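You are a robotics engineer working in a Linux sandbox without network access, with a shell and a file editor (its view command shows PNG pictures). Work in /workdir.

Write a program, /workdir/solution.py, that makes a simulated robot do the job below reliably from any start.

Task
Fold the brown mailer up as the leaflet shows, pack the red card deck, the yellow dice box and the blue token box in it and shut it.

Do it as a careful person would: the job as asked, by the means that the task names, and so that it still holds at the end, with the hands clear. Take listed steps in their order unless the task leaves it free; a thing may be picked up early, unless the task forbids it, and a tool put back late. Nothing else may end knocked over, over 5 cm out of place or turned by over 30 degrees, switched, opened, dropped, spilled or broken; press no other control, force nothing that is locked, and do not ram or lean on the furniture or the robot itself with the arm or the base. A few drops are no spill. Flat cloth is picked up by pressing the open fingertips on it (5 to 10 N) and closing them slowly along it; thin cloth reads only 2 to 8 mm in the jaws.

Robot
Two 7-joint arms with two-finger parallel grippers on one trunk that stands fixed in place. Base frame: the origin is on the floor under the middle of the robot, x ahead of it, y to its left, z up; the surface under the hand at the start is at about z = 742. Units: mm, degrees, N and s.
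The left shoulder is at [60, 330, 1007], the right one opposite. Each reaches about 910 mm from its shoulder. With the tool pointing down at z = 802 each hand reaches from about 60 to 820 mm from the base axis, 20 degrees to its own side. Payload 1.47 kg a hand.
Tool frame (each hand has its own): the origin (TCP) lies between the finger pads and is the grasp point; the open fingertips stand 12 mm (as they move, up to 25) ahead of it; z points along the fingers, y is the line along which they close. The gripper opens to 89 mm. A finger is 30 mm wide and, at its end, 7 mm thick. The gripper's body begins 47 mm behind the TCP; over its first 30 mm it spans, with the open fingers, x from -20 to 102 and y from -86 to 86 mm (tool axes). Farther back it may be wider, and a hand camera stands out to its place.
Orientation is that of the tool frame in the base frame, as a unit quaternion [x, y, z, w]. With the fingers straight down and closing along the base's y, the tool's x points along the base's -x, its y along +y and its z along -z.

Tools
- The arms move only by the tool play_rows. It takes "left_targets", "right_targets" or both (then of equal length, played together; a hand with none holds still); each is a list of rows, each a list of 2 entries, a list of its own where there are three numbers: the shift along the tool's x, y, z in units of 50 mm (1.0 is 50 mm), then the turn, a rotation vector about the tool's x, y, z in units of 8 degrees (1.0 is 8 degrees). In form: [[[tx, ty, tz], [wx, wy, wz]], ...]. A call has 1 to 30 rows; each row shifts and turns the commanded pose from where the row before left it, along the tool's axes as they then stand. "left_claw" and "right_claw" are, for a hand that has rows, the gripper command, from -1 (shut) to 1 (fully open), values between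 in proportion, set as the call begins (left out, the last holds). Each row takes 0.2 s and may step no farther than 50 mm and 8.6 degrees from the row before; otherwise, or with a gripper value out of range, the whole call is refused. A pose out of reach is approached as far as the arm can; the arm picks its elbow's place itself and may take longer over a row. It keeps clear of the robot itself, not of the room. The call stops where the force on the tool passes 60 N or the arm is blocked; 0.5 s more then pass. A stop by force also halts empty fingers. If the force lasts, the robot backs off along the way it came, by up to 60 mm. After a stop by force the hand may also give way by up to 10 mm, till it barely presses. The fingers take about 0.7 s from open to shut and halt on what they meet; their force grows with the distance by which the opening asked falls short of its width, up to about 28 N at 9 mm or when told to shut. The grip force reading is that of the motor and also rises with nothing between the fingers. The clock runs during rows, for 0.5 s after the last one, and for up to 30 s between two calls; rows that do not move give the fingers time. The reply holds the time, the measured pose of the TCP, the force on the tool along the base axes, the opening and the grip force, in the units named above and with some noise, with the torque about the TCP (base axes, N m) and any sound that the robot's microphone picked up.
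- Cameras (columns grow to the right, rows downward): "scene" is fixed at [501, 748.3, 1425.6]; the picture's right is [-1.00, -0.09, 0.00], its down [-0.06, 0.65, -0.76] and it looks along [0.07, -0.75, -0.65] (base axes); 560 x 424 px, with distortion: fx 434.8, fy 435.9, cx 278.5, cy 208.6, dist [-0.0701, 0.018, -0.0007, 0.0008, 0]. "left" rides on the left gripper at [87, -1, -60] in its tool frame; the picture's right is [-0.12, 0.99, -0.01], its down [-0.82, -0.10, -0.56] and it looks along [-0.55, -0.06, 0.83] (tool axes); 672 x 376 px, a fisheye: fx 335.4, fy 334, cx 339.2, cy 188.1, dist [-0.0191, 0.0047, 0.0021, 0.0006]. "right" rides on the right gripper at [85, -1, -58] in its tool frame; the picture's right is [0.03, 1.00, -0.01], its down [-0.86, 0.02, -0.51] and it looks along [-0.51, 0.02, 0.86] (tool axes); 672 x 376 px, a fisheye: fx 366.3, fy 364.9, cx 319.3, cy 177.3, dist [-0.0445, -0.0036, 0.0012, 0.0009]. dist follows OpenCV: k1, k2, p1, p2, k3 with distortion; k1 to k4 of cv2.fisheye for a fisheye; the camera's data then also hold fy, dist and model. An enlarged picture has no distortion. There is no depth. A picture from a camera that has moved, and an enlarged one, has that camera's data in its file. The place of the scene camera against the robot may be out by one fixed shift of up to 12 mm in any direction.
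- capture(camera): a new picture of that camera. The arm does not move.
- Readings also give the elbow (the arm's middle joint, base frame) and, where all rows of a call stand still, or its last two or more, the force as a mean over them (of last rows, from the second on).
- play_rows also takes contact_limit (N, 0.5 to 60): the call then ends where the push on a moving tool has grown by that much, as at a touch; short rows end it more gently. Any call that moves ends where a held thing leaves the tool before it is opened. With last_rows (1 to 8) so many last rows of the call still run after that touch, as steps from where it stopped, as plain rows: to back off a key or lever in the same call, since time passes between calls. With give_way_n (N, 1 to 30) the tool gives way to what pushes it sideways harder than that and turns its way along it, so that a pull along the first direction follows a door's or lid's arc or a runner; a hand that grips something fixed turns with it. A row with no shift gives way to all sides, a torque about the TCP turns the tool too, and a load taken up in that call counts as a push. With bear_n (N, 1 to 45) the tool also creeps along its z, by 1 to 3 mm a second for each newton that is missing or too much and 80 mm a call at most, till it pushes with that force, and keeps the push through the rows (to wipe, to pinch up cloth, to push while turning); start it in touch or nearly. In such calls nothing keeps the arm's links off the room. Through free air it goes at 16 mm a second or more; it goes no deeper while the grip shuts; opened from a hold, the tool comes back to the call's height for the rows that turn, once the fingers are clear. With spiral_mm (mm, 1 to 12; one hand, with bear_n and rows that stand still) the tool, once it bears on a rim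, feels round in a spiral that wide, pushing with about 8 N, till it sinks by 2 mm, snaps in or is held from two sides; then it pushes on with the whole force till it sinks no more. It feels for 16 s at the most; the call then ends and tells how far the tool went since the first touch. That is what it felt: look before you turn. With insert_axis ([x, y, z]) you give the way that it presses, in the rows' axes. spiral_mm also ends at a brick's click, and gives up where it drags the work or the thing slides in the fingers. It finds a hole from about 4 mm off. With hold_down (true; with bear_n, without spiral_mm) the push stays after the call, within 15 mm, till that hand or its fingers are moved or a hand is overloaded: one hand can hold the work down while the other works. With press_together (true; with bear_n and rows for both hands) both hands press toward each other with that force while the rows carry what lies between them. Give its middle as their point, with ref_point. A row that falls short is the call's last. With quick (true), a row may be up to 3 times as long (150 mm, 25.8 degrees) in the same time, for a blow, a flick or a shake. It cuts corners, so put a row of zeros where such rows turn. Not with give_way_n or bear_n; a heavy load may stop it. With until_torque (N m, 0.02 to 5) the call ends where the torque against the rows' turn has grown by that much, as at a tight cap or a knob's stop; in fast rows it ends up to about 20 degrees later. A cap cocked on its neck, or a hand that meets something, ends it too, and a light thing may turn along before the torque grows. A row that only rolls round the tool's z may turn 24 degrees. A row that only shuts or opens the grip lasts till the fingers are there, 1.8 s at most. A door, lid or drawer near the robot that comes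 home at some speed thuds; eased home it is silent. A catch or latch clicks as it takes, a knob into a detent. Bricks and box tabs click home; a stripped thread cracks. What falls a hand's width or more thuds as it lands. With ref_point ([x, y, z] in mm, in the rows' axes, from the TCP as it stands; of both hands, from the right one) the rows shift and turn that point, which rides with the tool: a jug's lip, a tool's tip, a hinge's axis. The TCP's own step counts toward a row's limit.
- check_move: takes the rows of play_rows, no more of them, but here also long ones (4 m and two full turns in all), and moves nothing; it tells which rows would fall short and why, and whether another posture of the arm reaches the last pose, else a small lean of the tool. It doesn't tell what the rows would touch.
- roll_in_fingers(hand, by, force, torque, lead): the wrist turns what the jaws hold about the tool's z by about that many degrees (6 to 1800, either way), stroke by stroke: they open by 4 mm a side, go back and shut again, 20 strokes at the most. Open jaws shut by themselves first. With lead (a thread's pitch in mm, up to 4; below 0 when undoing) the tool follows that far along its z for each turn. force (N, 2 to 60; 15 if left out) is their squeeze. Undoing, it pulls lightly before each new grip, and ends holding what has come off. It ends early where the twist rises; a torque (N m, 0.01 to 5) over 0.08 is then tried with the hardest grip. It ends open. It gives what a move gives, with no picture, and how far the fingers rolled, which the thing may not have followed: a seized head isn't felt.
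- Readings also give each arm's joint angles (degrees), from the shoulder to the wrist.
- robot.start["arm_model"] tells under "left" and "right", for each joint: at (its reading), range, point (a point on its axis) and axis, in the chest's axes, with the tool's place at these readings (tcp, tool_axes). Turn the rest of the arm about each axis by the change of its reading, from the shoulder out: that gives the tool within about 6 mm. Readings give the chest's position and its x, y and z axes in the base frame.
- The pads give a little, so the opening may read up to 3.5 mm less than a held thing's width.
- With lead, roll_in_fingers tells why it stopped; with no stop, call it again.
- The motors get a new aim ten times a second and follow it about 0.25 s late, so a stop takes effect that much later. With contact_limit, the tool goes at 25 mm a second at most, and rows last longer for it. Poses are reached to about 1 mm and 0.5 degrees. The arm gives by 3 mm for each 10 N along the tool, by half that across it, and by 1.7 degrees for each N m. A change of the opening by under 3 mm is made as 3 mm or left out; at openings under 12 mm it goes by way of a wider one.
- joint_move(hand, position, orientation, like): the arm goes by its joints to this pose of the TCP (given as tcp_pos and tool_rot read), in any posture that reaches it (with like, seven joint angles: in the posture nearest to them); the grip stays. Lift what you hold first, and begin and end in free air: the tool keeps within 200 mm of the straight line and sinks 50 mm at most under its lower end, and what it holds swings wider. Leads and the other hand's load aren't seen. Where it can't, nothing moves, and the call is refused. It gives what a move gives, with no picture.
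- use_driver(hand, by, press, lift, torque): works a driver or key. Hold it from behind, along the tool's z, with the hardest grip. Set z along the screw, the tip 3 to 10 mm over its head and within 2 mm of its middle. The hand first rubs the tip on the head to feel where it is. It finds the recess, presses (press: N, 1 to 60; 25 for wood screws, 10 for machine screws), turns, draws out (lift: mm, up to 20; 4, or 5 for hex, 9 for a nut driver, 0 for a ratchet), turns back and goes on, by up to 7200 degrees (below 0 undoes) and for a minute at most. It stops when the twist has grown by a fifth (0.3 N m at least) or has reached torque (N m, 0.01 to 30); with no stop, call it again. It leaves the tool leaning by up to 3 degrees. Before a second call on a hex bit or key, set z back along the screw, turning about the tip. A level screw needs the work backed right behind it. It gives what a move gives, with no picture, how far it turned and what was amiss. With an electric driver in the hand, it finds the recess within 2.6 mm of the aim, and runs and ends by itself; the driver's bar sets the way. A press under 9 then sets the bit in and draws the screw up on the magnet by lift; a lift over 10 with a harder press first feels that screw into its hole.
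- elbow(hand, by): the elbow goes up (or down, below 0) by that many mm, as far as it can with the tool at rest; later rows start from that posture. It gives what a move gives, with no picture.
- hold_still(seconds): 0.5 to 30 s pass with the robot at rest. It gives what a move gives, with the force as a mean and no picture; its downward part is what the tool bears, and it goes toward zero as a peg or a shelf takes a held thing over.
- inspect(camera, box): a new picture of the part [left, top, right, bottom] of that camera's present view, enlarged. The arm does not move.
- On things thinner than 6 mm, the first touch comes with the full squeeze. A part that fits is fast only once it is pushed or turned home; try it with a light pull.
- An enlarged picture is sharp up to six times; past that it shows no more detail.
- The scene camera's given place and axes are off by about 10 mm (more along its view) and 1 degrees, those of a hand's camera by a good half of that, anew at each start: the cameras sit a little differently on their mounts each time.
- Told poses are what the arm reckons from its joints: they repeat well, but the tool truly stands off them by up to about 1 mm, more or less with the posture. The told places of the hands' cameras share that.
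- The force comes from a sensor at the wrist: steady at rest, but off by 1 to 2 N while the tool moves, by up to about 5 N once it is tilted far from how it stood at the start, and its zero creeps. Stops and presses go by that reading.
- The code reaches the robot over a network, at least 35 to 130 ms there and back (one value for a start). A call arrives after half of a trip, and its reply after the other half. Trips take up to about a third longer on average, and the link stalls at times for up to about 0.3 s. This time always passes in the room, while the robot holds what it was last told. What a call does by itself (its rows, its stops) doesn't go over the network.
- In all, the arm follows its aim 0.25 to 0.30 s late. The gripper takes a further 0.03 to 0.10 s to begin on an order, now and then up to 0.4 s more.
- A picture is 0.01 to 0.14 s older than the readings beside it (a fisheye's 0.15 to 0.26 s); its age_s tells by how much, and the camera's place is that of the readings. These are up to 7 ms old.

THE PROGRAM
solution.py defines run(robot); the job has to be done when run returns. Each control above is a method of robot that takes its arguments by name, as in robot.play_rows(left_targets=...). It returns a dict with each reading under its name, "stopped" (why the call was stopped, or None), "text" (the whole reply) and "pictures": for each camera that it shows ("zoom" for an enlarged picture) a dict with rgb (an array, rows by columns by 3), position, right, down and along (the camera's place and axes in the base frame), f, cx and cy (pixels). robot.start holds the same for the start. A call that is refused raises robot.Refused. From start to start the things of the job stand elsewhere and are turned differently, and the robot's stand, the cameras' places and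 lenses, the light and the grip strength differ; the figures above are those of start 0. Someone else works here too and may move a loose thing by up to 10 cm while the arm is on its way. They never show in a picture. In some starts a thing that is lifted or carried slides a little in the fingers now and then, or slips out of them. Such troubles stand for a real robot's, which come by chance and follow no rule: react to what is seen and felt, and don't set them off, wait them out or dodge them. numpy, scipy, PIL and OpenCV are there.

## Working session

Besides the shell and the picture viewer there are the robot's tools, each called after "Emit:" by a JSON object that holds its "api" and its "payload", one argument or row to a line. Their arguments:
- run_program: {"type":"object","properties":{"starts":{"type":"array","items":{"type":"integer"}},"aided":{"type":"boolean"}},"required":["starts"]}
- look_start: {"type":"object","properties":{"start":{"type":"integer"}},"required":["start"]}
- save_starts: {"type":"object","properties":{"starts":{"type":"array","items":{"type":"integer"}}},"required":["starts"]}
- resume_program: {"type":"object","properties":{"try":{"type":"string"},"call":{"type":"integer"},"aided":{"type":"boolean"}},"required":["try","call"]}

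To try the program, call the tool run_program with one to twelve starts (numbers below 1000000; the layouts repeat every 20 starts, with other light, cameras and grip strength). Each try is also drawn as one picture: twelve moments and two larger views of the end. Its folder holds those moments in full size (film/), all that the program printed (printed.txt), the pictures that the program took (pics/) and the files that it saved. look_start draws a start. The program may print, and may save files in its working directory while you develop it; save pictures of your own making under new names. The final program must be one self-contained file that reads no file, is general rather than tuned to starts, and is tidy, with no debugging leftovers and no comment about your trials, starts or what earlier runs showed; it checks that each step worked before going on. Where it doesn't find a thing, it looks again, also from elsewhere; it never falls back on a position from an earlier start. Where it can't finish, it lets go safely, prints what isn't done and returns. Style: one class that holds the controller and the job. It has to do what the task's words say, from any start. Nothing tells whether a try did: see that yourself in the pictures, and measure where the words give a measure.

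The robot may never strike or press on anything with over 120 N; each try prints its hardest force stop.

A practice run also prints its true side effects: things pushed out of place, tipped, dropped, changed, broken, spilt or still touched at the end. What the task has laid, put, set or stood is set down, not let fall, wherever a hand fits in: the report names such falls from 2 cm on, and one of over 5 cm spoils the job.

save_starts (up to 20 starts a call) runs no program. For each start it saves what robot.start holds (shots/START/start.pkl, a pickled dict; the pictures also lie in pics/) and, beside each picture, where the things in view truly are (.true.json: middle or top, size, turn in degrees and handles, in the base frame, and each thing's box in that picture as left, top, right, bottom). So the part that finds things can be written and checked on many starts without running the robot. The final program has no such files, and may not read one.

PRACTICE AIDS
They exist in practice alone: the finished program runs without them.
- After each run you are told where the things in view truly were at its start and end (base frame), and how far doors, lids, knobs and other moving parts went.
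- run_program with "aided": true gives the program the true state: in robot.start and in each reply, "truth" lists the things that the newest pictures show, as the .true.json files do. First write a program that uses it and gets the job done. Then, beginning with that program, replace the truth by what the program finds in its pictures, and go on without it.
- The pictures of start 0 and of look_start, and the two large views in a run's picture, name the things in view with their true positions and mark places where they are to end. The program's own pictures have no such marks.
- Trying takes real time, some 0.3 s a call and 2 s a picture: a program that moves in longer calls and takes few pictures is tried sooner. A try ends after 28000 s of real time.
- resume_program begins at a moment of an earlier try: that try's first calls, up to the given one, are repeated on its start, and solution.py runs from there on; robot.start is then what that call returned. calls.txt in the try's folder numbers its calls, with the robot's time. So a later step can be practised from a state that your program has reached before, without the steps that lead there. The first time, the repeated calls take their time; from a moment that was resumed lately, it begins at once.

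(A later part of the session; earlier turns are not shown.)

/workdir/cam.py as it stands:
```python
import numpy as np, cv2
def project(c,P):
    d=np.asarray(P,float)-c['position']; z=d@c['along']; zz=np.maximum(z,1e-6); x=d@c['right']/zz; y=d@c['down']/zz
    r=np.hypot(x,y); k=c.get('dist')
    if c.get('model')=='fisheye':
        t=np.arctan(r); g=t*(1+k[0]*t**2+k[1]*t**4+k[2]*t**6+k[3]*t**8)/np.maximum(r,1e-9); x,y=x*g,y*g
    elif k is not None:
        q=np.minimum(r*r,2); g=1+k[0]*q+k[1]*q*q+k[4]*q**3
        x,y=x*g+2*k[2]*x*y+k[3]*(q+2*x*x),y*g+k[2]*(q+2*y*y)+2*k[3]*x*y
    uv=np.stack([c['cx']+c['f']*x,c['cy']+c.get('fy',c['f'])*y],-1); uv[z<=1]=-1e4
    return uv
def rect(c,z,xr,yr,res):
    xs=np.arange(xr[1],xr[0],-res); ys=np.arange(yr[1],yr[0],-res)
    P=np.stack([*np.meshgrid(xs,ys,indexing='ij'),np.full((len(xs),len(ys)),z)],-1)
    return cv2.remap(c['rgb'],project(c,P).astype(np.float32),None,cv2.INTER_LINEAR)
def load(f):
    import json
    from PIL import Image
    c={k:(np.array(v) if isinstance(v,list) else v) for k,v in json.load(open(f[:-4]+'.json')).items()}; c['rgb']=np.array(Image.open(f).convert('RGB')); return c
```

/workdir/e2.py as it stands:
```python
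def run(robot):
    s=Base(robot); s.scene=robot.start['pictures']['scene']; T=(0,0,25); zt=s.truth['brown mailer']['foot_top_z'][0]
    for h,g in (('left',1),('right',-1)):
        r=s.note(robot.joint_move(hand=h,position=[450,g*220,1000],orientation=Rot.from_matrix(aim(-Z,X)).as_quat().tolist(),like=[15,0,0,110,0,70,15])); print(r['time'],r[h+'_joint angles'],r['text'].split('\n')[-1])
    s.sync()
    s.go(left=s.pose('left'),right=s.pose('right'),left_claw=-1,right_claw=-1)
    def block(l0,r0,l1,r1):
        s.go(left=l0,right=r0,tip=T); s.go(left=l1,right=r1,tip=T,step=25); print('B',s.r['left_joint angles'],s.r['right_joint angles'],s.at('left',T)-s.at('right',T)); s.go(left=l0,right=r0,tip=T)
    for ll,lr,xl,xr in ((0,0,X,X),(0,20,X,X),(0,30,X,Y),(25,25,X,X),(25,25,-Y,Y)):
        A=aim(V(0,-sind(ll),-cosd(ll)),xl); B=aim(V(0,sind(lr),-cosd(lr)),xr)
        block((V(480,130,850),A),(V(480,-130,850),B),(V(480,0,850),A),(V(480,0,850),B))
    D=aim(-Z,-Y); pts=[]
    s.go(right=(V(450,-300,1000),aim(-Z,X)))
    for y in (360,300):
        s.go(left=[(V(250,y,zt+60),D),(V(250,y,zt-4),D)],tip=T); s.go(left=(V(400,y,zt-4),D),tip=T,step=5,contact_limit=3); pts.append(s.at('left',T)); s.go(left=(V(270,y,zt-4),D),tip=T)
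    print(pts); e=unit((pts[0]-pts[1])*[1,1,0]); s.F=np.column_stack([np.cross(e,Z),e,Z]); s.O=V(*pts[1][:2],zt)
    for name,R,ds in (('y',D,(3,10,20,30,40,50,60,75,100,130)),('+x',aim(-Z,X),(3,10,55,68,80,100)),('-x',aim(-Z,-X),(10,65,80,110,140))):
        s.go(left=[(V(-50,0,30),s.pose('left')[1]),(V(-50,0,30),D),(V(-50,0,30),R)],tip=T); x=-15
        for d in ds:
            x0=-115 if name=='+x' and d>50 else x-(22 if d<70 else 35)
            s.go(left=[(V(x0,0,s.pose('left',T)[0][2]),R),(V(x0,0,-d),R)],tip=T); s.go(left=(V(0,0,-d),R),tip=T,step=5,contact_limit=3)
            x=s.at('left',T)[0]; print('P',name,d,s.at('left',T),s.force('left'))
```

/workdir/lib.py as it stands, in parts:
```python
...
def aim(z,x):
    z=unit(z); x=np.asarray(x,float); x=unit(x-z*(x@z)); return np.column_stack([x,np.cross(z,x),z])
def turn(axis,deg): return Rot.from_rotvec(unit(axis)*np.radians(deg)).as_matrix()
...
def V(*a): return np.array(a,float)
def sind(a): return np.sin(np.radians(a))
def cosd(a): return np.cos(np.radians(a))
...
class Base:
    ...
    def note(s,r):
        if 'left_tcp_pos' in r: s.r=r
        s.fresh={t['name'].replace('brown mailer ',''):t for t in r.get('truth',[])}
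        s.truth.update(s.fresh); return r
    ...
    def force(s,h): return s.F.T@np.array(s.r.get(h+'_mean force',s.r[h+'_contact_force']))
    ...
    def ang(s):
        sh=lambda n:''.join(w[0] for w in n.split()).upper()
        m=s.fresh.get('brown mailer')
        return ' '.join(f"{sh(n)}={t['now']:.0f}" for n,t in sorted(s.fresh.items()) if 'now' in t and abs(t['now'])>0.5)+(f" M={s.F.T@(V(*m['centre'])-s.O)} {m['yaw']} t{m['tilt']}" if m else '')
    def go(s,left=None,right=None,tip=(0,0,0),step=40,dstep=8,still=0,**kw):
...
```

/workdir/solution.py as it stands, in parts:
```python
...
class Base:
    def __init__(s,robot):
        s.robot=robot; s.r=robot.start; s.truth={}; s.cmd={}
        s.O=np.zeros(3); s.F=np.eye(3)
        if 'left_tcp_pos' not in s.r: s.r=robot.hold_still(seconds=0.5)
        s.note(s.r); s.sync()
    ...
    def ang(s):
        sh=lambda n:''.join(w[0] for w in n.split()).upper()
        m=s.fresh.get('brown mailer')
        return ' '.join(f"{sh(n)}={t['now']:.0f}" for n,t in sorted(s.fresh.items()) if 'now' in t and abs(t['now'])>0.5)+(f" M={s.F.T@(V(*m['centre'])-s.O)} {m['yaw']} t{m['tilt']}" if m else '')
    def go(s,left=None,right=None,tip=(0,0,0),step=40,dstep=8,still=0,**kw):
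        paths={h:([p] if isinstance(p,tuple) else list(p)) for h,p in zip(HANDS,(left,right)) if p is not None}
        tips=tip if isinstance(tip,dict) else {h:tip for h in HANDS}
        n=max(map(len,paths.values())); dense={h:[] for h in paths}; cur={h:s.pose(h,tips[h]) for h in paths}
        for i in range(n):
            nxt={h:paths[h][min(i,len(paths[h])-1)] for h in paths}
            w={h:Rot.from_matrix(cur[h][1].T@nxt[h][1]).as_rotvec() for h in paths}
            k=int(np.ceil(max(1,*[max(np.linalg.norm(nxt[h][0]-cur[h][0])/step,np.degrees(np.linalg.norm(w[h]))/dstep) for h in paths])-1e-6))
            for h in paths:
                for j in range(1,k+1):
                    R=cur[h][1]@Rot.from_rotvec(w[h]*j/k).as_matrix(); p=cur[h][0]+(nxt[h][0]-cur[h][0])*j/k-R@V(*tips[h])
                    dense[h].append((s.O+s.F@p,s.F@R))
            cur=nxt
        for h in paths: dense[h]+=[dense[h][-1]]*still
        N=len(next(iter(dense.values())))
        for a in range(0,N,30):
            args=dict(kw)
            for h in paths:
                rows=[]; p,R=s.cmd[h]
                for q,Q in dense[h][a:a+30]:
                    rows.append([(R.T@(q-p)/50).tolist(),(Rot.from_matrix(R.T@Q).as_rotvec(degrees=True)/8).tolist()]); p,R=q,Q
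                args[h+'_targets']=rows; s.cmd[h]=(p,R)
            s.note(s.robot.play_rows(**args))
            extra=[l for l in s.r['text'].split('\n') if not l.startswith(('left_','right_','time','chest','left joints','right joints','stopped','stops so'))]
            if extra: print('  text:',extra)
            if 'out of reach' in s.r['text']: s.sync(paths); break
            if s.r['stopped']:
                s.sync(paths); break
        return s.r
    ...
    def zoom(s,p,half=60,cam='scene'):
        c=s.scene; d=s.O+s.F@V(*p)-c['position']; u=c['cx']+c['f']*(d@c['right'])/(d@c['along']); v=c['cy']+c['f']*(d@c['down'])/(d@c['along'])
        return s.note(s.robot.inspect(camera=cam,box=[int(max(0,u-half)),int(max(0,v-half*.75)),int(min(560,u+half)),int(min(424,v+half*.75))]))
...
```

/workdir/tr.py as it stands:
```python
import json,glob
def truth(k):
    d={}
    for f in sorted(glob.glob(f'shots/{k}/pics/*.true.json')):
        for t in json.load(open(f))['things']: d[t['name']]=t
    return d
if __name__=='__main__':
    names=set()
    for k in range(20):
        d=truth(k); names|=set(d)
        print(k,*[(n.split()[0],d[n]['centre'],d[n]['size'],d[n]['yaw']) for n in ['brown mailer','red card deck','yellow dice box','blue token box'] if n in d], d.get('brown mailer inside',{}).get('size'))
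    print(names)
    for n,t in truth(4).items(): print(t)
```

```bash
cd /workdir && cat > e3.py <<'EOF'
def run(robot):
    s=Base(robot); s.F=turn(Z,-3); s.O=V(529,-87,730); T=(-15,0,25)
    H=72; w=54; E=aim(V(sind(40),0,-cosd(40)),-X); y=-40
    arc=lambda a,r:(V(-w-r*cosd(a)-1.5*sind(a),y,1.5+r*sind(a)-1.5*cosd(a)),E)
    def mf(tag): print(tag,s.force('right')-V(.3,.9,.75),s.force('left'),s.ang())
    for t in (3,8,20,30):
        s.note(robot.hold_still(seconds=t)); mf(f'held{t}')
        s.go(right=[arc(a,H-15) for a in (80,70,60,50,40)],tip=T,still=3); mf('rel')
        s.go(right=[arc(a,H-15) for a in (50,60,70,80,90)],tip=T)
    s.go(right=[arc(a,H-15) for a in (80,70,60,50,40)],tip=T,still=3); mf('rel')
    s.note(robot.hold_still(seconds=20)); mf('free 20')
EOF
cat lib.py e3.py > solution.py
```

```text
(no output)
```

Emit:
{"api": "resume_program", "payload": {
  "try": "013_start1",
  "call": 16,
  "aided": true
}}

```text
start 1: the program ran to its end; ended at 135 s after 14 calls; force stops 0; side effects: order is still touched; picture: runs/015_start1/film.png
truly, at the start (base frame, mm): brown mailer middle [529.0, -87.0, 732.0], turned -93.0 degrees; red card deck middle [639.0, 283.0, 739.0], turned 34.0 degrees; brown mailer inside top [533.0, -88.0, 733.0], turned -93.0 degrees; yellow dice box middle [715.0, -290.0, 738.0], turned -2.0 degrees; blue token box middle [616.0, -442.0, 738.0], turned -3.0 degrees; brown mailer left front ear middle [446.0, 36.0, 732.0], turned to -0.0 degrees (shut 90.0, open 0.0); brown mailer right inner wall middle [517.0, -300.0, 732.0], turned to 0.0 degrees (shut 90.0, open 0.0); brown mailer front wall middle [439.0, -82.0, 732.0], turned to -0.0 degrees (shut 90.0, open 0.0); brown mailer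 left outer wall middle [536.0, 46.0, 732.0], turned to -0.0 degrees (shut 90.0, open 0.0); brown mailer left wall top middle [539.0, 86.0, 732.0], turned to 0.0 degrees (shut 90.0, open 0.0); brown mailer right wall top middle [519.0, -261.0, 732.0], turned to 0.0 degrees (shut 90.0, open 0.0); brown mailer left inner wall middle [541.0, 125.0, 732.0], turned to 0.0 degrees (shut 90.0, open 0.0); brown mailer right front ear middle [433.0, -200.0, 732.0], turned to -0.0 degrees (shut 90.0, open 0.0); brown mailer right outer wall middle [521.0, -221.0, 732.0], turned to -0.0 degrees (shut 90.0, open 0.0); brown mailer left back ear middle [625.0, 26.0, 732.0], turned to 0.0 degrees (shut 90.0, open 0.0); brown mailer right back ear middle [612.0, -210.0, 732.0], turned to 0.0 degrees (shut 90.0, open 0.0)
truly, at the end (base frame, mm): brown mailer middle [533.0, -90.0, 732.0], turned -93.0 degrees; red card deck middle [639.0, 283.0, 739.0], turned 34.0 degrees; brown mailer inside top [537.0, -90.0, 733.0], turned -93.0 degrees; yellow dice box middle [715.0, -290.0, 738.0], turned -2.0 degrees; blue token box middle [616.0, -442.0, 738.0], turned -3.0 degrees; brown mailer front wall middle [455.0, -86.0, 759.0], turned to 49.0 degrees (shut 90.0, open 0.0); brown mailer back wall middle [624.0, -94.0, 732.0], turned to 0.0 degrees (shut 90.0, open 0.0); brown mailer right front ear middle [451.0, -204.0, 758.0], turned to 0.0 degrees (shut 90.0, open 0.0); brown mailer left outer wall middle [540.0, 44.0, 732.0], turned to 0.0 degrees (shut 90.0, open 0.0); brown mailer left back ear middle [628.0, 24.0, 732.0], turned to 0.0 degrees (shut 90.0, open 0.0); brown mailer left front ear middle [462.0, 32.0, 758.0], turned to 0.0 degrees (shut 90.0, open 0.0); brown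 mailer right outer wall middle [527.0, -224.0, 732.0], turned to 0.0 degrees (shut 90.0, open 0.0); brown mailer right back ear middle [617.0, -212.0, 732.0], turned to 0.0 degrees (shut 90.0, open 0.0); brown mailer left wall top middle [542.0, 84.0, 732.0], turned to 0.0 degrees (shut 90.0, open 0.0); brown mailer lid middle [713.0, -98.0, 732.0], turned to -0.0 degrees (shut 90.0, open 0.0); brown mailer right wall top middle [525.0, -263.0, 732.0], turned to -0.0 degrees (shut 90.0, open 0.0)
truly, parts that move: brown mailer left front ear turns from 90 (shut) to 0 (open) degrees: -0 at the start, -0 to -0 on the way, 0 at the end; brown mailer right inner wall turns from 90 (shut) to 0 (open) degrees: 0 at the start, 0 to 0 on the way, 0 at the end; brown mailer front wall turns from 90 (shut) to 0 (open) degrees: -0 at the start, -0 to 85.4 on the way, 49 at the end; brown mailer left outer wall turns from 90 (shut) to 0 (open) degrees: -0 at the start, -0 to -0 on the way, 0 at the end; brown mailer left wall top turns from 90 (shut) to 0 (open) degrees: 0 at the start, 0 to 0 on the way, 0 at the end; brown mailer right wall top turns from 90 (shut) to 0 (open) degrees: 0 at the start, 0 to 0 on the way, -0 at the end; brown mailer left inner wall turns from 90 (shut) to 0 (open) degrees: 0 at the start, 0 to 0 on the way, 0 at the end; brown mailer right front ear turns from 90 (shut) to 0 (open) degrees: -0 at the start, -0 to -0 on the way, 0 at the end
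held3 [-2.5  0.3 -0.3] [-3.6  3.7 19.9] FW=84 M=[ 4.1 -1.8  2. ] -93.0 t0
rel [0.1 0.  0.1] [-3.5  3.7 19.9] FW=47 M=[ 4.1 -1.8  2. ] -93.0 t0
held8 [-2.7  0.7 -0.5] [-3.3  3.4 19.7] FW=85 M=[ 4.1 -1.8  2. ] -93.0 t0
rel [0.1 0.  0.1] [-3.3  3.3 19.7] FW=49 M=[ 4.1 -1.8  2. ] -93.0 t0
held20 [-2.8  0.5 -0.2] [-3.   3.  19.6] FW=85 M=[ 4.2 -2.8  2. ] -93.0 t0
rel [-0.   0.1  0.1] [-2.8  2.7 19.6] FW=49 M=[ 4.2 -2.8  2. ] -93.0 t0
held30 [-2.3 -0.4 -1.2] [-2.5  2.4 19.4] FW=85 M=[ 4.2 -2.8  2. ] -93.0 t0
rel [-0.1  0.  -0.1] [-2.3  2.2 19.2] FW=49 M=[ 4.2 -2.8  2. ] -93.0 t0
rel [0.1 0.1 0.2] [-2.2  2.  19.2] FW=49 M=[ 4.2 -2.8  2. ] -93.0 t0
free 20 [-0.1  0.1  0.2] [-2.  2. 19.] FW=49 M=[ 4.2 -2.8  2. ] -93.0 t0
```

```bash
cd /workdir
cat > ctl.py <<'EOF'
import numpy as np
import cv2
from scipy.spatial.transform import Rotation as Rot

LEFT, RIGHT = 1, -1
NAME = {LEFT: 'left', RIGHT: 'right'}
X, Y, Z = np.eye(3)
TIP = np.array([0.0, 0.0, 25.0])  # the shut fingertips in the tool frame


def V(*a):
    return np.array(a, float)


def sin(deg):
    return np.sin(np.radians(deg))


def cos(deg):
    return np.cos(np.radians(deg))


def unit(v):
    return np.asarray(v, float) / np.linalg.norm(v)


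def turn(axis, deg):
    return Rot.from_rotvec(unit(axis) * np.radians(deg)).as_matrix()


def aim(z, x):
    """Tool axes with the fingers along z and the camera as near to x as that allows."""
    z = unit(z)
    x = unit(x - z * (x @ z))
    return np.column_stack([x, np.cross(z, x), z])


def lean(side, camera, out=0.0, near=0.0):
    """Fingers down, then the wrist leant out to the hand's side and toward the robot."""
    return turn(Y, -near) @ turn(X, -side * out) @ aim(-Z, camera)


def span(a, b, step):
    """Even steps from a to b, both included."""
    return np.linspace(a, b, int(np.ceil(abs(b - a) / step)) + 1)


def setback(opening):
    """How far the fingertips stand behind their shut place at this opening."""
    return 55.0 - np.sqrt(55.0 ** 2 - (opening / 2 - 9.0) ** 2)


class Trouble(Exception):
    """A step could not be done."""


class Job:
    def __init__(self, robot):
        self.robot = robot
        self.now = robot.start
        self.origin, self.axes = np.zeros(3), np.eye(3)
        self.aimed = {}
        self.setup()
        self.sync(LEFT, RIGHT)

    # ---- controller: poses are (place of the shut fingertips, tool axes) in the mailer's frame

    def read(self, hand, what):
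        return np.array(self.now[f'{NAME[hand]}_{what}'], float)

    def sync(self, *hands):
        for hand in hands:
            self.aimed[hand] = self.read(hand, 'tcp_pos'), Rot.from_quat(self.read(hand, 'tool_rot')).as_matrix()

    def local(self, p, R):
        return self.axes.T @ (p - self.origin), self.axes.T @ R

    def pose(self, hand):
        p, R = self.aimed[hand]
        return self.local(p + R @ TIP, R)

    def tip(self, hand):
        R = Rot.from_quat(self.read(hand, 'tool_rot')).as_matrix()
        return self.local(self.read(hand, 'tcp_pos') + R @ TIP, R)[0]

    def force(self, hand):
        mean = f'{NAME[hand]}_mean force' in self.now
        return self.axes.T @ self.read(hand, 'mean force' if mean else 'contact_force')

    def go(self, paths, claws=None, step=40.0, still=0, **options):
        """Play the hands through their waypoints together. True if they got to the end."""
        paths = {h: [p] if isinstance(p, tuple) else list(p) for h, p in paths.items()}
        last = {h: self.pose(h) for h in paths}
        dense = {h: [] for h in paths}
        for i in range(max(map(len, paths.values()))):
            goal = {h: path[min(i, len(path) - 1)] for h, path in paths.items()}
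            spin = {h: Rot.from_matrix(last[h][1].T @ goal[h][1]).as_rotvec() for h in paths}
            n = int(np.ceil(max(max(np.linalg.norm(goal[h][0] - last[h][0]) / step,
                                    np.degrees(np.linalg.norm(spin[h])) / 8.3, 0.1) for h in paths)))
            for h in paths:
                for f in np.arange(1, n + 1) / n:
                    R = last[h][1] @ Rot.from_rotvec(spin[h] * f).as_matrix()
                    p = last[h][0] + (goal[h][0] - last[h][0]) * f - R @ TIP
                    dense[h].append((self.origin + self.axes @ p, self.axes @ R))
            last = goal
        dense = {h: poses + poses[-1:] * still for h, poses in dense.items()}
        for first in range(0, max(map(len, dense.values())), 30):
            call = dict(options)
            for h, poses in dense.items():
                rows = []
                for q, Q in poses[first:first + 30]:
                    p, R = self.aimed[h]
                    rows.append([(R.T @ (q - p) / 50).tolist(),
                                 (Rot.from_matrix(R.T @ Q).as_rotvec(degrees=True) / 8).tolist()])
                    self.aimed[h] = q, Q
                call[f'{NAME[h]}_targets'] = rows
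                if claws and h in claws:
                    call[f'{NAME[h]}_claw'] = float(np.clip(claws[h] / 44.5 - 1, -1, 1))
            self.now = self.robot.play_rows(**call)
            if self.now['stopped'] or 'out of reach' in self.now['text']:
                self.sync(*paths)
                return False
        return True

    def move(self, paths, claws=None, **options):
        """A move through free air, which has to get there."""
        if not self.go(paths, claws, **options):
            raise Trouble(f"a move fell short ({self.now['stopped'] or 'out of reach'})")
        self.sync(*paths)

    def shifted(self, hand, by):
        p, R = self.pose(hand)
        return p + by, R

    def grip(self, hand, opening):
        self.go({hand: self.pose(hand)}, {hand: opening})

    def wait(self, seconds):
        self.now = self.robot.hold_still(seconds=seconds)

    def bear(self, hand, newtons):
        """Press straight down and stay so while the other hand works."""
        down = self.pose(hand)[1].T @ -Z
        self.go({hand: self.pose(hand)}, still=5, bear_n=newtons, hold_down=True, insert_axis=down.tolist())
        self.sync(hand)

EOF
cat > dev.py <<'EOF'

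np.set_printoptions(precision=1,suppress=True,linewidth=200)
class Spy:
    def __init__(s,robot):
        s.robot=robot; s.Refused=robot.Refused; s.truth={}; s.fresh={}; s.n=0; s.start=robot.start; s.note(s.start)
        if 'left_tcp_pos' not in s.start: s.start=s.hold_still(seconds=0.5)
    def note(s,r):
        s.fresh={t['name'].replace('brown mailer ',''):t for t in r.get('truth',[])}; s.truth.update(s.fresh)
    def __getattr__(s,name):
        def f(**kw):
            r=getattr(s.robot,name)(**kw); s.n+=1; s.note(r)
            if name in('play_rows','joint_move','hold_still'):
                extra=[l[:260] for l in r['text'].split('\n') if not l.startswith(('left_','right_','time','chest','left joints','right joints','stops so'))]
                if extra: print('   #',s.n,extra)
            return r
        return f
class Dev(Job):
    def setup(s):
        s.__dict__.update(DIMS); s.angle={}
        s.true_frame()
    def true_frame(s):
        m=s.robot.truth.get('brown mailer')
        if 'brown mailer' not in s.robot.fresh:
            s.robot.capture(camera='scene'); m=s.robot.truth['brown mailer']
        s.axes=turn(Z,m['yaw']+90); s.origin=V(*m['centre'][:2],s.table)
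    def look(s,*a,**k):
        s.true_frame()
    def ang(s):
        sh=lambda n:''.join(w[0] for w in n.split()).upper(); F=s.robot.fresh; m=F.get('brown mailer')
        return ' '.join(f"{sh(n)}={t['now']:.0f}" for n,t in sorted(F.items()) if 'now' in t and abs(t['now'])>0.5)+(f" M={s.axes.T@(V(*m['centre'])-s.origin)} {m['yaw']+90} t{m['tilt']}" if m else '')
    def rep(s,tag,*hands):
        print(f"[{s.robot.n} {s.now['time']:.0f}s]",tag,*[f"{NAME[h][0]}:{s.tip(h)} f{s.force(h)} o{s.read(h,'opening'):.0f}" for h in hands],s.ang())
    def joints(s):
        print('   joints',s.read(LEFT,'joint angles'),s.read(RIGHT,'joint angles'))
    def zoom(s,p=(0,0,40),half=90):
        c=SCENE; d=s.origin+s.axes@V(*p)-c['position']; u=c['cx']+c['f']*(d@c['right'])/(d@c['along']); v=c['cy']+c['f']*(d@c['down'])/(d@c['along'])
        s.robot.inspect(camera='scene',box=[int(max(0,u-half)),int(max(0,v-half*.75)),int(min(560,u+half)),int(min(424,v+half*.75))])
def run(robot):
    s=self=Dev(Spy(robot))
    try:
        for st in STEPS:
            print('==',st,'after call',s.robot.n); exec(st if st.startswith(('s.','print')) else 's.'+st+('' if '(' in st else '()'),globals(),{'s':s})
    except Trouble as e:
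        print('TROUBLE',e); s.rep('at',LEFT,RIGHT); s.joints(); s.zoom()
EOF
cat > build.py <<'EOF'
import sys,pickle,numpy as np
from tr import truth
k=int(sys.argv[1]); d=truth(k); m=d['brown mailer']; L,W=m['size'][:2]
a=np.radians(m['yaw']+90); c=np.array(m['centre'][:2]); eu=np.array([-np.sin(a),np.cos(a)])
H=np.mean([abs((np.array(d[n]['pivot'][:2])-c)@eu)-L/2 for n in d if n.endswith('wall top')])
EDGE={13:(417,-1.4),1:(428,0),5:(420,0)}
sc=pickle.load(open(f'shots/{k}/start.pkl','rb'))['pictures']['scene']
head=f"DIMS={dict(L=L,W=W,H=round(float(H),1),table=m['foot_top_z'][0],edge=EDGE.get(k))}\nSCENE={ {n:np.array(sc[n]).tolist() for n in ('position','right','down','along','f','cx','cy')} }\nSTEPS={sys.argv[2:]}\n"
open('solution.py','w').write(head+open('ctl.py').read()+open('mech.py').read()+open('dev.py').read()); print(head.split('\n')[0])
compile(open('solution.py').read(),'solution.py','exec')
EOF
cat > mech.py <<'EOF'
    # ---- the job

    def ready(self):
        for hand in (LEFT, RIGHT):
            self.now = self.robot.joint_move(hand=NAME[hand], position=[450, hand * 220, 1000],
                                             orientation=Rot.from_matrix(aim(-Z, X)).as_quat().tolist(),
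                                             like=[15, 0, 0, 110, 0, 70, 15])
        self.sync(LEFT, RIGHT)

    def drag(self):
        x, a = self.edge
        F = turn(Z, a)
        goal = V(x, 0, self.table) + F @ V(self.W / 2 + self.H - 55, 0, 0)
        hand = LEFT
        R = aim(-Z, X)
        z = 3 - setback(89)
        self.move({hand: [(V(0, 0, 80), R), (V(0, 0, z + 5), R)]}, {hand: 89})
        self.bear(hand, 15)
        p, R = self.local(goal + Z * self.pose(hand)[0][2], F @ R)
        self.go({hand: (p, R)}, step=15, bear_n=15)
        self.sync(hand)
        self.rep('dragged', hand)
        self.move({hand: self.shifted(hand, 40 * Z)})
        self.look()
        print(self.origin, goal)

    def hold_side(self, hand):
        """Pin the blank by the flat inner wall on this hand's side."""
        R = aim(-Z, hand * Y)
        p = V(0, hand * (self.L / 2 + self.H + 45), 3 - setback(70))
        self.move({hand: [(p + 40 * Z, R), (p + 4 * Z, R)]}, {hand: 70})
        self.bear(hand, 30)

    def lid_arc(self, hand, a):
        r = self.H + self.W + 27
        R = lean(hand, -hand * Y, out=60)
        off = 8 + 24 * max(cos(a), 0) + 6 * max(-cos(a), 0)
        return V(self.W / 2 + r * cos(a) + off * sin(a), hand * (self.L / 2 - 38), max(17, 1.5 + r * sin(a) - off * cos(a))), R

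    def back_wall_start(self, hand=RIGHT):
        other = -hand
        R = aim(-Z, X)
        p = V(-self.W / 2 - self.H + 8 - 15, other * 45, 3)
        q, Q = self.lid_arc(hand, 0)
        out = hand * 40 * Y
        self.move({other: [(p + 30 * Z, R), (p + 3 * Z, R)], hand: [(q + out + 100 * Z, Q), (q + out, Q)]}, {other: 0, hand: 0})
        self.joints()
        self.go({other: (p - 11 * Z, R)}, step=3, still=2)
        self.rep('lever', other)
        self.move({hand: (q, Q)}, step=20)
        self.go({other: (p + 3 * Z, R)}, step=4)
        self.rep('rests', hand)
        R = aim(-Z, other * Y)
        p = V(-8, other * (self.L / 2 - 40), 3 - setback(60))
        self.move({other: [self.shifted(other, 40 * Z), (p + 45 * Z, R), (p + 18 * Z, R)]}, {other: 60})
        self.go({other: (p + 3 * Z, R)}, step=6)
        self.bear(other, 20)
        self.rep('held', other, hand)
        self.go({hand: [self.lid_arc(hand, a) for a in span(10, 55, 6)]}, still=2)
        self.rep('55', hand)
        self.go({hand: [self.lid_arc(hand, a) for a in span(50, 22, 8)]}, still=2)
        self.rep('22', hand)
        self.move({other: self.shifted(other, 40 * Z)})
        self.hold_side(other)
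        self.rep('side', other)

    def back_wall(self, far, hand=RIGHT):
        self.go({hand: [self.lid_arc(hand, a) for a in span(25, far, 8)]}, still=2)
        self.wait(5)
        self.rep('far', hand); self.joints(); self.zoom()
        self.go({hand: [self.lid_arc(hand, a) for a in span(far, 65, 8)]})
        self.move({hand: self.shifted(hand, hand * 120 * Y)})
        self.rep('free', hand)

    def front_arc(self, hand, a):
        near = 22
        R = lean(hand, -X, near=near)
        y = -hand * (self.L / 2 - 50)
        r = self.H - np.interp(a, [90 - near - 5, 90 - near + 5], [0, 15])
        up = np.interp(a, [90 - near - 5, 90 - near + 5], [15, 0])
        p = V(-self.W / 2 - r * cos(a) - 1.5 * sin(a), y, 1.5 + r * sin(a) - 1.5 * cos(a))
        return p + R @ V(15, 0, up), R

    def front_wall(self, far, hand=RIGHT):
        p, R = self.front_arc(hand, 0)
        self.move({hand: [(V(p[0] - 10, hand * 100, 120), R), (p + V(-14, 0, 50), R), (p + V(-14, 0, -6), R)]})
        self.joints()
        self.go({hand: (p - 6 * Z, R)}, step=8)
        self.go({hand: [self.front_arc(hand, a) for a in span(0, 40, 5)]}, still=2)
        self.rep('40', hand)
        self.go({hand: [self.front_arc(hand, a) for a in span(45, far, 8)]}, still=2)
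        self.wait(5)
        self.rep('far', hand); self.zoom()
        self.go({hand: [self.front_arc(hand, a) for a in span(far, 60, 10)]})
        self.move({hand: self.shifted(hand, V(-15, 0, 60))})
        self.rep('free', hand)

EOF
python3 build.py 13 ready drag back_wall_start "back_wall(150)" "front_wall(150)"
```

```text
DIMS={'L': 216.0, 'W': 115.0, 'H': 66.9, 'table': 734.0, 'edge': (417, -1.4)}
```

Emit:
{"api": "run_program", "payload": {
  "starts": [13],
  "aided": true
}}

```text
start 13: the program ran to its end; ended at 14 s after 7 calls; force stops 0; side effects: none; picture: runs/016_start13/film.png
truly, at the start (base frame, mm): brown mailer middle [457.0, 5.0, 735.0], turned -78.0 degrees; red card deck middle [532.0, -316.0, 742.0], turned 134.0 degrees; brown mailer inside top [461.0, 6.0, 737.0], turned -78.0 degrees; yellow dice box middle [571.0, 452.0, 742.0], turned 62.0 degrees; blue token box middle [725.0, -213.0, 742.0], turned 17.0 degrees; brown mailer left inner wall middle [412.0, 214.0, 735.0], turned to 0.0 degrees (shut 90.0, open 0.0); brown mailer left wall top middle [420.0, 179.0, 735.0], turned to 0.0 degrees (shut 90.0, open 0.0); brown mailer left outer wall middle [427.0, 143.0, 735.0], turned to -0.0 degrees (shut 90.0, open 0.0); brown mailer left back ear middle [517.0, 151.0, 735.0], turned to 0.0 degrees (shut 90.0, open 0.0); brown mailer left front ear middle [342.0, 113.0, 735.0], turned to -0.0 degrees (shut 90.0, open 0.0); brown mailer right front ear middle [397.0, -141.0, 735.0], turned to -0.0 degrees (shut 90.0, open 0.0); brown mailer right inner wall middle [502.0, -205.0, 735.0], turned to 0.0 degrees (shut 90.0, open 0.0); brown mailer right wall top middle [494.0, -170.0, 735.0], turned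 to 0.0 degrees (shut 90.0, open 0.0); brown mailer left lid wing middle [608.0, 161.0, 735.0], turned to 0.0 degrees (shut 90.0, open 0.0); brown mailer right outer wall middle [487.0, -134.0, 735.0], turned to -0.0 degrees (shut 90.0, open 0.0); brown mailer back wall middle [546.0, 24.0, 735.0], turned to -0.0 degrees (shut 90.0, open 0.0)
truly, at the end (base frame, mm): brown mailer middle [482.0, 0.0, 735.0], turned -86.0 degrees; red card deck middle [532.0, -316.0, 742.0], turned 134.0 degrees; brown mailer inside top [486.0, 0.0, 737.0], turned -86.0 degrees; yellow dice box middle [571.0, 452.0, 742.0], turned 62.0 degrees; blue token box middle [725.0, -213.0, 742.0], turned 17.0 degrees; brown mailer back wall middle [572.0, 7.0, 735.0], turned to 0.0 degrees (shut 90.0, open 0.0); brown mailer front wall middle [391.0, -7.0, 735.0], turned to 0.0 degrees (shut 90.0, open 0.0); brown mailer right outer wall middle [492.0, -141.0, 735.0], turned to 0.0 degrees (shut 90.0, open 0.0); brown mailer left outer wall middle [471.0, 141.0, 735.0], turned to 0.0 degrees (shut 90.0, open 0.0); brown mailer right back ear middle [581.0, -123.0, 735.0], turned to 0.0 degrees (shut 90.0, open 0.0); brown mailer left back ear middle [561.0, 137.0, 735.0], turned to 0.0 degrees (shut 90.0, open 0.0); brown mailer right front ear middle [402.0, -137.0, 735.0], turned to 0.0 degrees (shut 90.0, open 0.0); brown mailer left front ear middle [382.0, 123.0, 735.0], turned to 0.0 degrees (shut 90.0, open 0.0); brown mailer lid middle [661.0, 14.0, 735.0], turned to -0.0 degrees (shut 90.0, open 0.0); brown mailer right wall top middle [495.0, -178.0, 735.0], turned to -0.0 degrees (shut 90.0, open 0.0); brown mailer left wall top middle [468.0, 178.0, 735.0], turned to -0.0 degrees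 (shut 90.0, open 0.0)
truly, parts that move: brown mailer left inner wall turns from 90 (shut) to 0 (open) degrees: 0 at the start, 0 to 0 on the way, 0 at the end; brown mailer left wall top turns from 90 (shut) to 0 (open) degrees: 0 at the start, 0 to 0 on the way, -0 at the end; brown mailer left outer wall turns from 90 (shut) to 0 (open) degrees: -0 at the start, -0 to -0 on the way, 0 at the end; brown mailer left back ear turns from 90 (shut) to 0 (open) degrees: 0 at the start, 0 to 0 on the way, 0 at the end; brown mailer left front ear turns from 90 (shut) to 0 (open) degrees: -0 at the start, -0 to -0 on the way, 0 at the end; brown mailer right front ear turns from 90 (shut) to 0 (open) degrees: -0 at the start, -0 to -0 on the way, 0 at the end; brown mailer right inner wall turns from 90 (shut) to 0 (open) degrees: 0 at the start, 0 to 0 on the way, 0 at the end; brown mailer right wall top turns from 90 (shut) to 0 (open) degrees: 0 at the start, 0 to 0 on the way, -0 at the end
== ready after call 0
== drag after call 2
[5 13s] dragged l:[ 26.5 -13.8 -10.7] f[-3.6  1.6 11.2] o91  M=[ 23.4 -10.1   1. ] 4.0 t0
   # 6 ['stopped in row 1 (left hand): the held thing left the tool; the commanded pose is now the measured one']
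TROUBLE a move fell short (stopped in row 1 (left hand): the held thing left the tool; the commanded pose is now the measured one)
[6 14s] at l:[ 26.9 -11.9  22.9] f[-0.3  0.1 -0.1] o89 r:[ -53.8 -218.7  241.1] f[-0.6 -0.2 -0.4] o89  M=[ 23.4 -10.1   1. ] 4.0 t0
   joints [ 25.6  28.4  13.  112.3  -9.6  39.9  43.2] [ 17.2 -13.6  -1.3 125.8  -0.4  67.7  16.1]
```

```bash
cd /workdir && python3 - <<'EOF'
s=open('ctl.py').read()
s=s.replace('''        for first in range(0, max(map(len, dense.values())), 30):
            call = dict(options)''','''        first = 0
        while first < max(map(len, dense.values())):
            call = dict(options)''')
s=s.replace('''                self.sync(*paths)
                return False
        return True
''','''                self.sync(*paths)
                let_go = re.search(r'row (\\d+).*left the tool', self.now['stopped'] or '')
                if self.carrying or not let_go:
                    return False
                first += int(let_go[1]) - 1
                return self.go({h: [self.local(p + R @ TIP, R) for p, R in poses[first:]]
                                for h, poses in dense.items()}, **options)
            first += 30
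        return True
''').replace("import numpy as np\n","import re\n\nimport numpy as np\n",1).replace("        self.aimed = {}\n","        self.aimed = {}\n        self.carrying = False\n")
open('ctl.py','w').write(s)
s=open('mech.py').read()
s=s.replace("self.bear(hand, 15)","self.bear(hand, 25)").replace("bear_n=15","bear_n=25")
open('mech.py','w').write(s)
EOF
python3 build.py 13 drag back_wall_start "back_wall(150)" "front_wall(150)"
```

```text
DIMS={'L': 216.0, 'W': 115.0, 'H': 66.9, 'table': 734.0, 'edge': (417, -1.4)}
```

Emit:
{"api": "resume_program", "payload": {
  "try": "016_start13",
  "call": 2,
  "aided": true
}}

```text
start 13: the program ran to its end; ended at 79 s after 31 calls; force stops 0; side effects: order left inner is still touched; picture: runs/017_start13/film.png
truly, at the start (base frame, mm): brown mailer middle [457.0, 5.0, 735.0], turned -78.0 degrees; red card deck middle [532.0, -316.0, 742.0], turned 134.0 degrees; brown mailer inside top [461.0, 6.0, 737.0], turned -78.0 degrees; yellow dice box middle [571.0, 452.0, 742.0], turned 62.0 degrees; blue token box middle [725.0, -213.0, 742.0], turned 17.0 degrees; brown mailer left inner wall middle [412.0, 214.0, 735.0], turned to 0.0 degrees (shut 90.0, open 0.0); brown mailer left wall top middle [420.0, 179.0, 735.0], turned to 0.0 degrees (shut 90.0, open 0.0); brown mailer left outer wall middle [427.0, 143.0, 735.0], turned to -0.0 degrees (shut 90.0, open 0.0); brown mailer left back ear middle [517.0, 151.0, 735.0], turned to 0.0 degrees (shut 90.0, open 0.0); brown mailer left front ear middle [342.0, 113.0, 735.0], turned to -0.0 degrees (shut 90.0, open 0.0); brown mailer right front ear middle [397.0, -141.0, 735.0], turned to -0.0 degrees (shut 90.0, open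 0.0); brown mailer right inner wall middle [502.0, -205.0, 735.0], turned to 0.0 degrees (shut 90.0, open 0.0); brown mailer right wall top middle [494.0, -170.0, 735.0], turned to 0.0 degrees (shut 90.0, open 0.0); brown mailer left lid wing middle [608.0, 161.0, 735.0], turned to 0.0 degrees (shut 90.0, open 0.0); brown mailer right outer wall middle [487.0, -134.0, 735.0], turned to -0.0 degrees (shut 90.0, open 0.0); brown mailer back wall middle [546.0, 24.0, 735.0], turned to -0.0 degrees (shut 90.0, open 0.0)
truly, at the end (base frame, mm): brown mailer middle [565.0, 14.0, 735.0], turned -69.0 degrees; red card deck middle [532.0, -316.0, 742.0], turned 134.0 degrees; brown mailer inside top [569.0, 15.0, 737.0], turned -69.0 degrees; yellow dice box middle [571.0, 452.0, 742.0], turned 62.0 degrees; blue token box middle [738.0, -211.0, 742.0], turned 8.0 degrees; brown mailer left inner wall middle [488.0, 214.0, 735.0], turned to 0.0 degrees (shut 90.0, open 0.0); brown mailer left wall top middle [501.0, 180.0, 735.0], turned to 0.0 degrees (shut 90.0, open 0.0); brown mailer left outer wall middle [515.0, 146.0, 735.0], turned to -0.1 degrees (shut 90.0, open 0.0); brown mailer left front ear middle [440.0, 105.0, 752.0], turned to -1.0 degrees (shut 90.0, open 0.0); brown mailer left back ear middle [602.0, 167.0, 736.0], turned to 1.3 degrees (shut 90.0, open 0.0); brown mailer front wall middle [486.0, -17.0, 753.0], turned to 33.2 degrees (shut 90.0, open 0.0); brown mailer left lid wing middle [690.0, 192.0, 736.0], turned to 1.4 degrees (shut 90.0, open 0.0); brown mailer back wall middle [650.0, 46.0, 735.0], turned to -0.1 degrees (shut 90.0, open 0.0); brown mailer right front ear middle [533.0, -138.0, 753.0], turned to 0.0 degrees (shut 90.0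, open 0.0); brown mailer lid middle [734.0, 78.0, 735.0], turned to 0.1 degrees (shut 90.0, open 0.0); brown mailer right outer wall middle [616.0, -118.0, 735.0], turned to -0.0 degrees (shut 90.0, open 0.0)
truly, parts that move: brown mailer left inner wall turns from 90 (shut) to 0 (open) degrees: 0 at the start, 0 to 8.6 on the way, 0 at the end; brown mailer left wall top turns from 90 (shut) to 0 (open) degrees: 0 at the start, -0.1 to 7.5 on the way, 0 at the end; brown mailer left outer wall turns from 90 (shut) to 0 (open) degrees: -0 at the start, -2.7 to -0 on the way, -0.1 at the end; brown mailer left back ear turns from 90 (shut) to 0 (open) degrees: 0 at the start, 0 to 1.3 on the way, 1.3 at the end; brown mailer left front ear turns from 90 (shut) to 0 (open) degrees: -0 at the start, -1 to 0.1 on the way, -1 at the end; brown mailer right front ear turns from 90 (shut) to 0 (open) degrees: -0 at the start, -0 to -0 on the way, 0 at the end; brown mailer right inner wall turns from 90 (shut) to 0 (open) degrees: 0 at the start, 0 to 0 on the way, -0 at the end; brown mailer right wall top turns from 90 (shut) to 0 (open) degrees: 0 at the start, 0 to 0 on the way, -0 at the end
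== drag after call 0
[3 13s] dragged l:[ 25.9 -14.2 -11.8] f[-6.3  3.  20.4] o91  M=[ 24.2 -11.3   1. ] 3.0 t0
   # 4 ['stopped in row 1 (left hand): the held thing left the tool; the commanded pose is now the measured one']
[483.  -1. 734.] [486.4  -1.7 734. ]
== back_wall_start after call 5
   joints [ 28.8  12.5  15.8 141.2  -7.8  26.9  54. ] [  -0.9   81.     6.1   36.3   56.1   76.8 -114. ]
[7 22s] lever l:[-130.    43.9    2.3] f[-5.7  5.9 22.3] o0 FW=-2 M=[ 1.  -0.1  2. ] 3.0 t0
[9 25s] rests r:[266.2 -69.5  15.5] f[0.7 1.3 0.3] o0 FW=-1 M=[0. 0. 1.] 3.0 t0
[12 31s] held l:[-6.  67.7 -1.4] f[-3.8  3.9 16.1] o62 r:[266.2 -69.8  15.9] f[ 0.6  0.9 -0.3] o0  M=[-0.1 -1.   1. ] 3.0 t0
[13 34s] 55 r:[195.6 -70.1 160. ] f[ 0.4  1.6 -0.2] o0  M=[-0.1 -1.   1. ] 3.0 t0
[14 36s] 22 r:[262.1 -70.2  51.6] f[ 0.5  1.  -0.3] o0  M=[ 0.9 -1.1  1. ] 3.0 t0
   # 15 ['stopped in row 1 (left hand): the held thing left the tool; the commanded pose is now the measured one']
[18 41s] side l:[  0.7 219.1  -4.9] f[-6.1  3.2 22. ] o74  M=[ 0.9 -1.1  1. ] 3.0 t0
== back_wall(150) after call 18
[20 51s] far r:[-117.5  -70.9  119.2] f[ 0.2  1.7 -0.1] o0  M=[ 0.9 -1.1  1. ] 3.0 t0
   joints [ 19.   16.3  -3.6 137.4   2.7  27.  106. ] [  -1.4   -1.8   11.   151.7   78.9   61.4 -145. ]
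[23 56s] free r:[ 161.7 -189.2  183.8] f[0.6 1.5 0.1] o0  M=[ 0.9 -1.1  1. ] 3.0 t0
== front_wall(150) after call 23
   joints [ 18.9  16.3  -3.6 137.2   2.8  27.1 105.9] [ 10.1  33.9  48.4 131.9 -82.9  40.8 -58.7]
[26 64s] 40 r:[-122.6   57.7   22.5] f[-7.4 -0.6 -2.7] o0 FW=8 LIW=9 LOW=-3 LWT=8 M=[13.2  4.3 46. ] 6.0 t13
[28 75s] far r:[-27.8  57.4  23.2] f[-2.9 -1.  -1.9] o0 FW=63 LBE=1 LFE=-1 LIW=1 LLW=1 LWT=1 M=[82.7 10.7  5. ] 21.0 t1
[31 78s] free r:[-115.8   58.2   98.9] f[-0.8  0.9 -1.1] o0 FW=33 LBE=1 LFE=-1 LLW=1 M=[82.7 10.7  1. ] 21.0 t0
```

View /workdir/runs/017_start13/film.png

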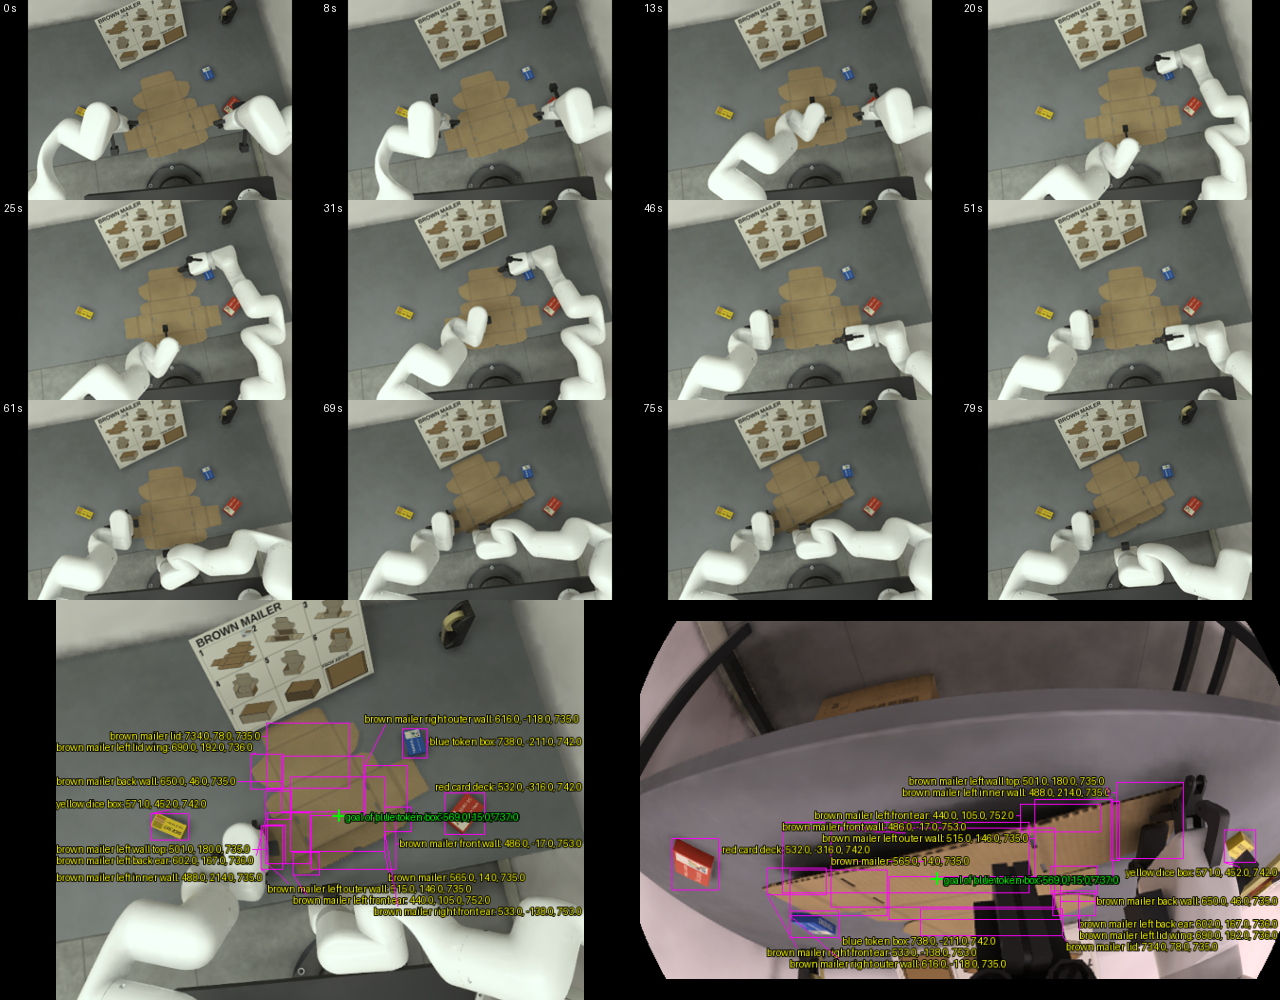

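```bash
cd /workdir && cat > edge.py <<'EOF'
import pickle,numpy as np,cv2,sys
from cam import *
from PIL import Image
out=[]
for k in map(int,sys.argv[1:]):
    c=pickle.load(open(f'shots/{k}/start.pkl','rb'))['pictures']['scene']; c={n:(np.array(v) if isinstance(v,list) else v) for n,v in c.items()}
    from tr import truth
    im=rect(c,truth(k)['brown mailer']['foot_top_z'][0],(250,600),(-600,600),1).copy()
    for x in range(300,600,50):
        for y in range(-600,600,100): cv2.circle(im,(600-y,600-x),2,(255,0,255),-1)
        cv2.putText(im,str(x),(605,600-x),0,.4,(255,255,0))
    out.append(im)
Image.fromarray(np.vstack(out)).save('v/c.png')
EOF
python3 edge.py 13 5 1
```

```text
(no output)
```

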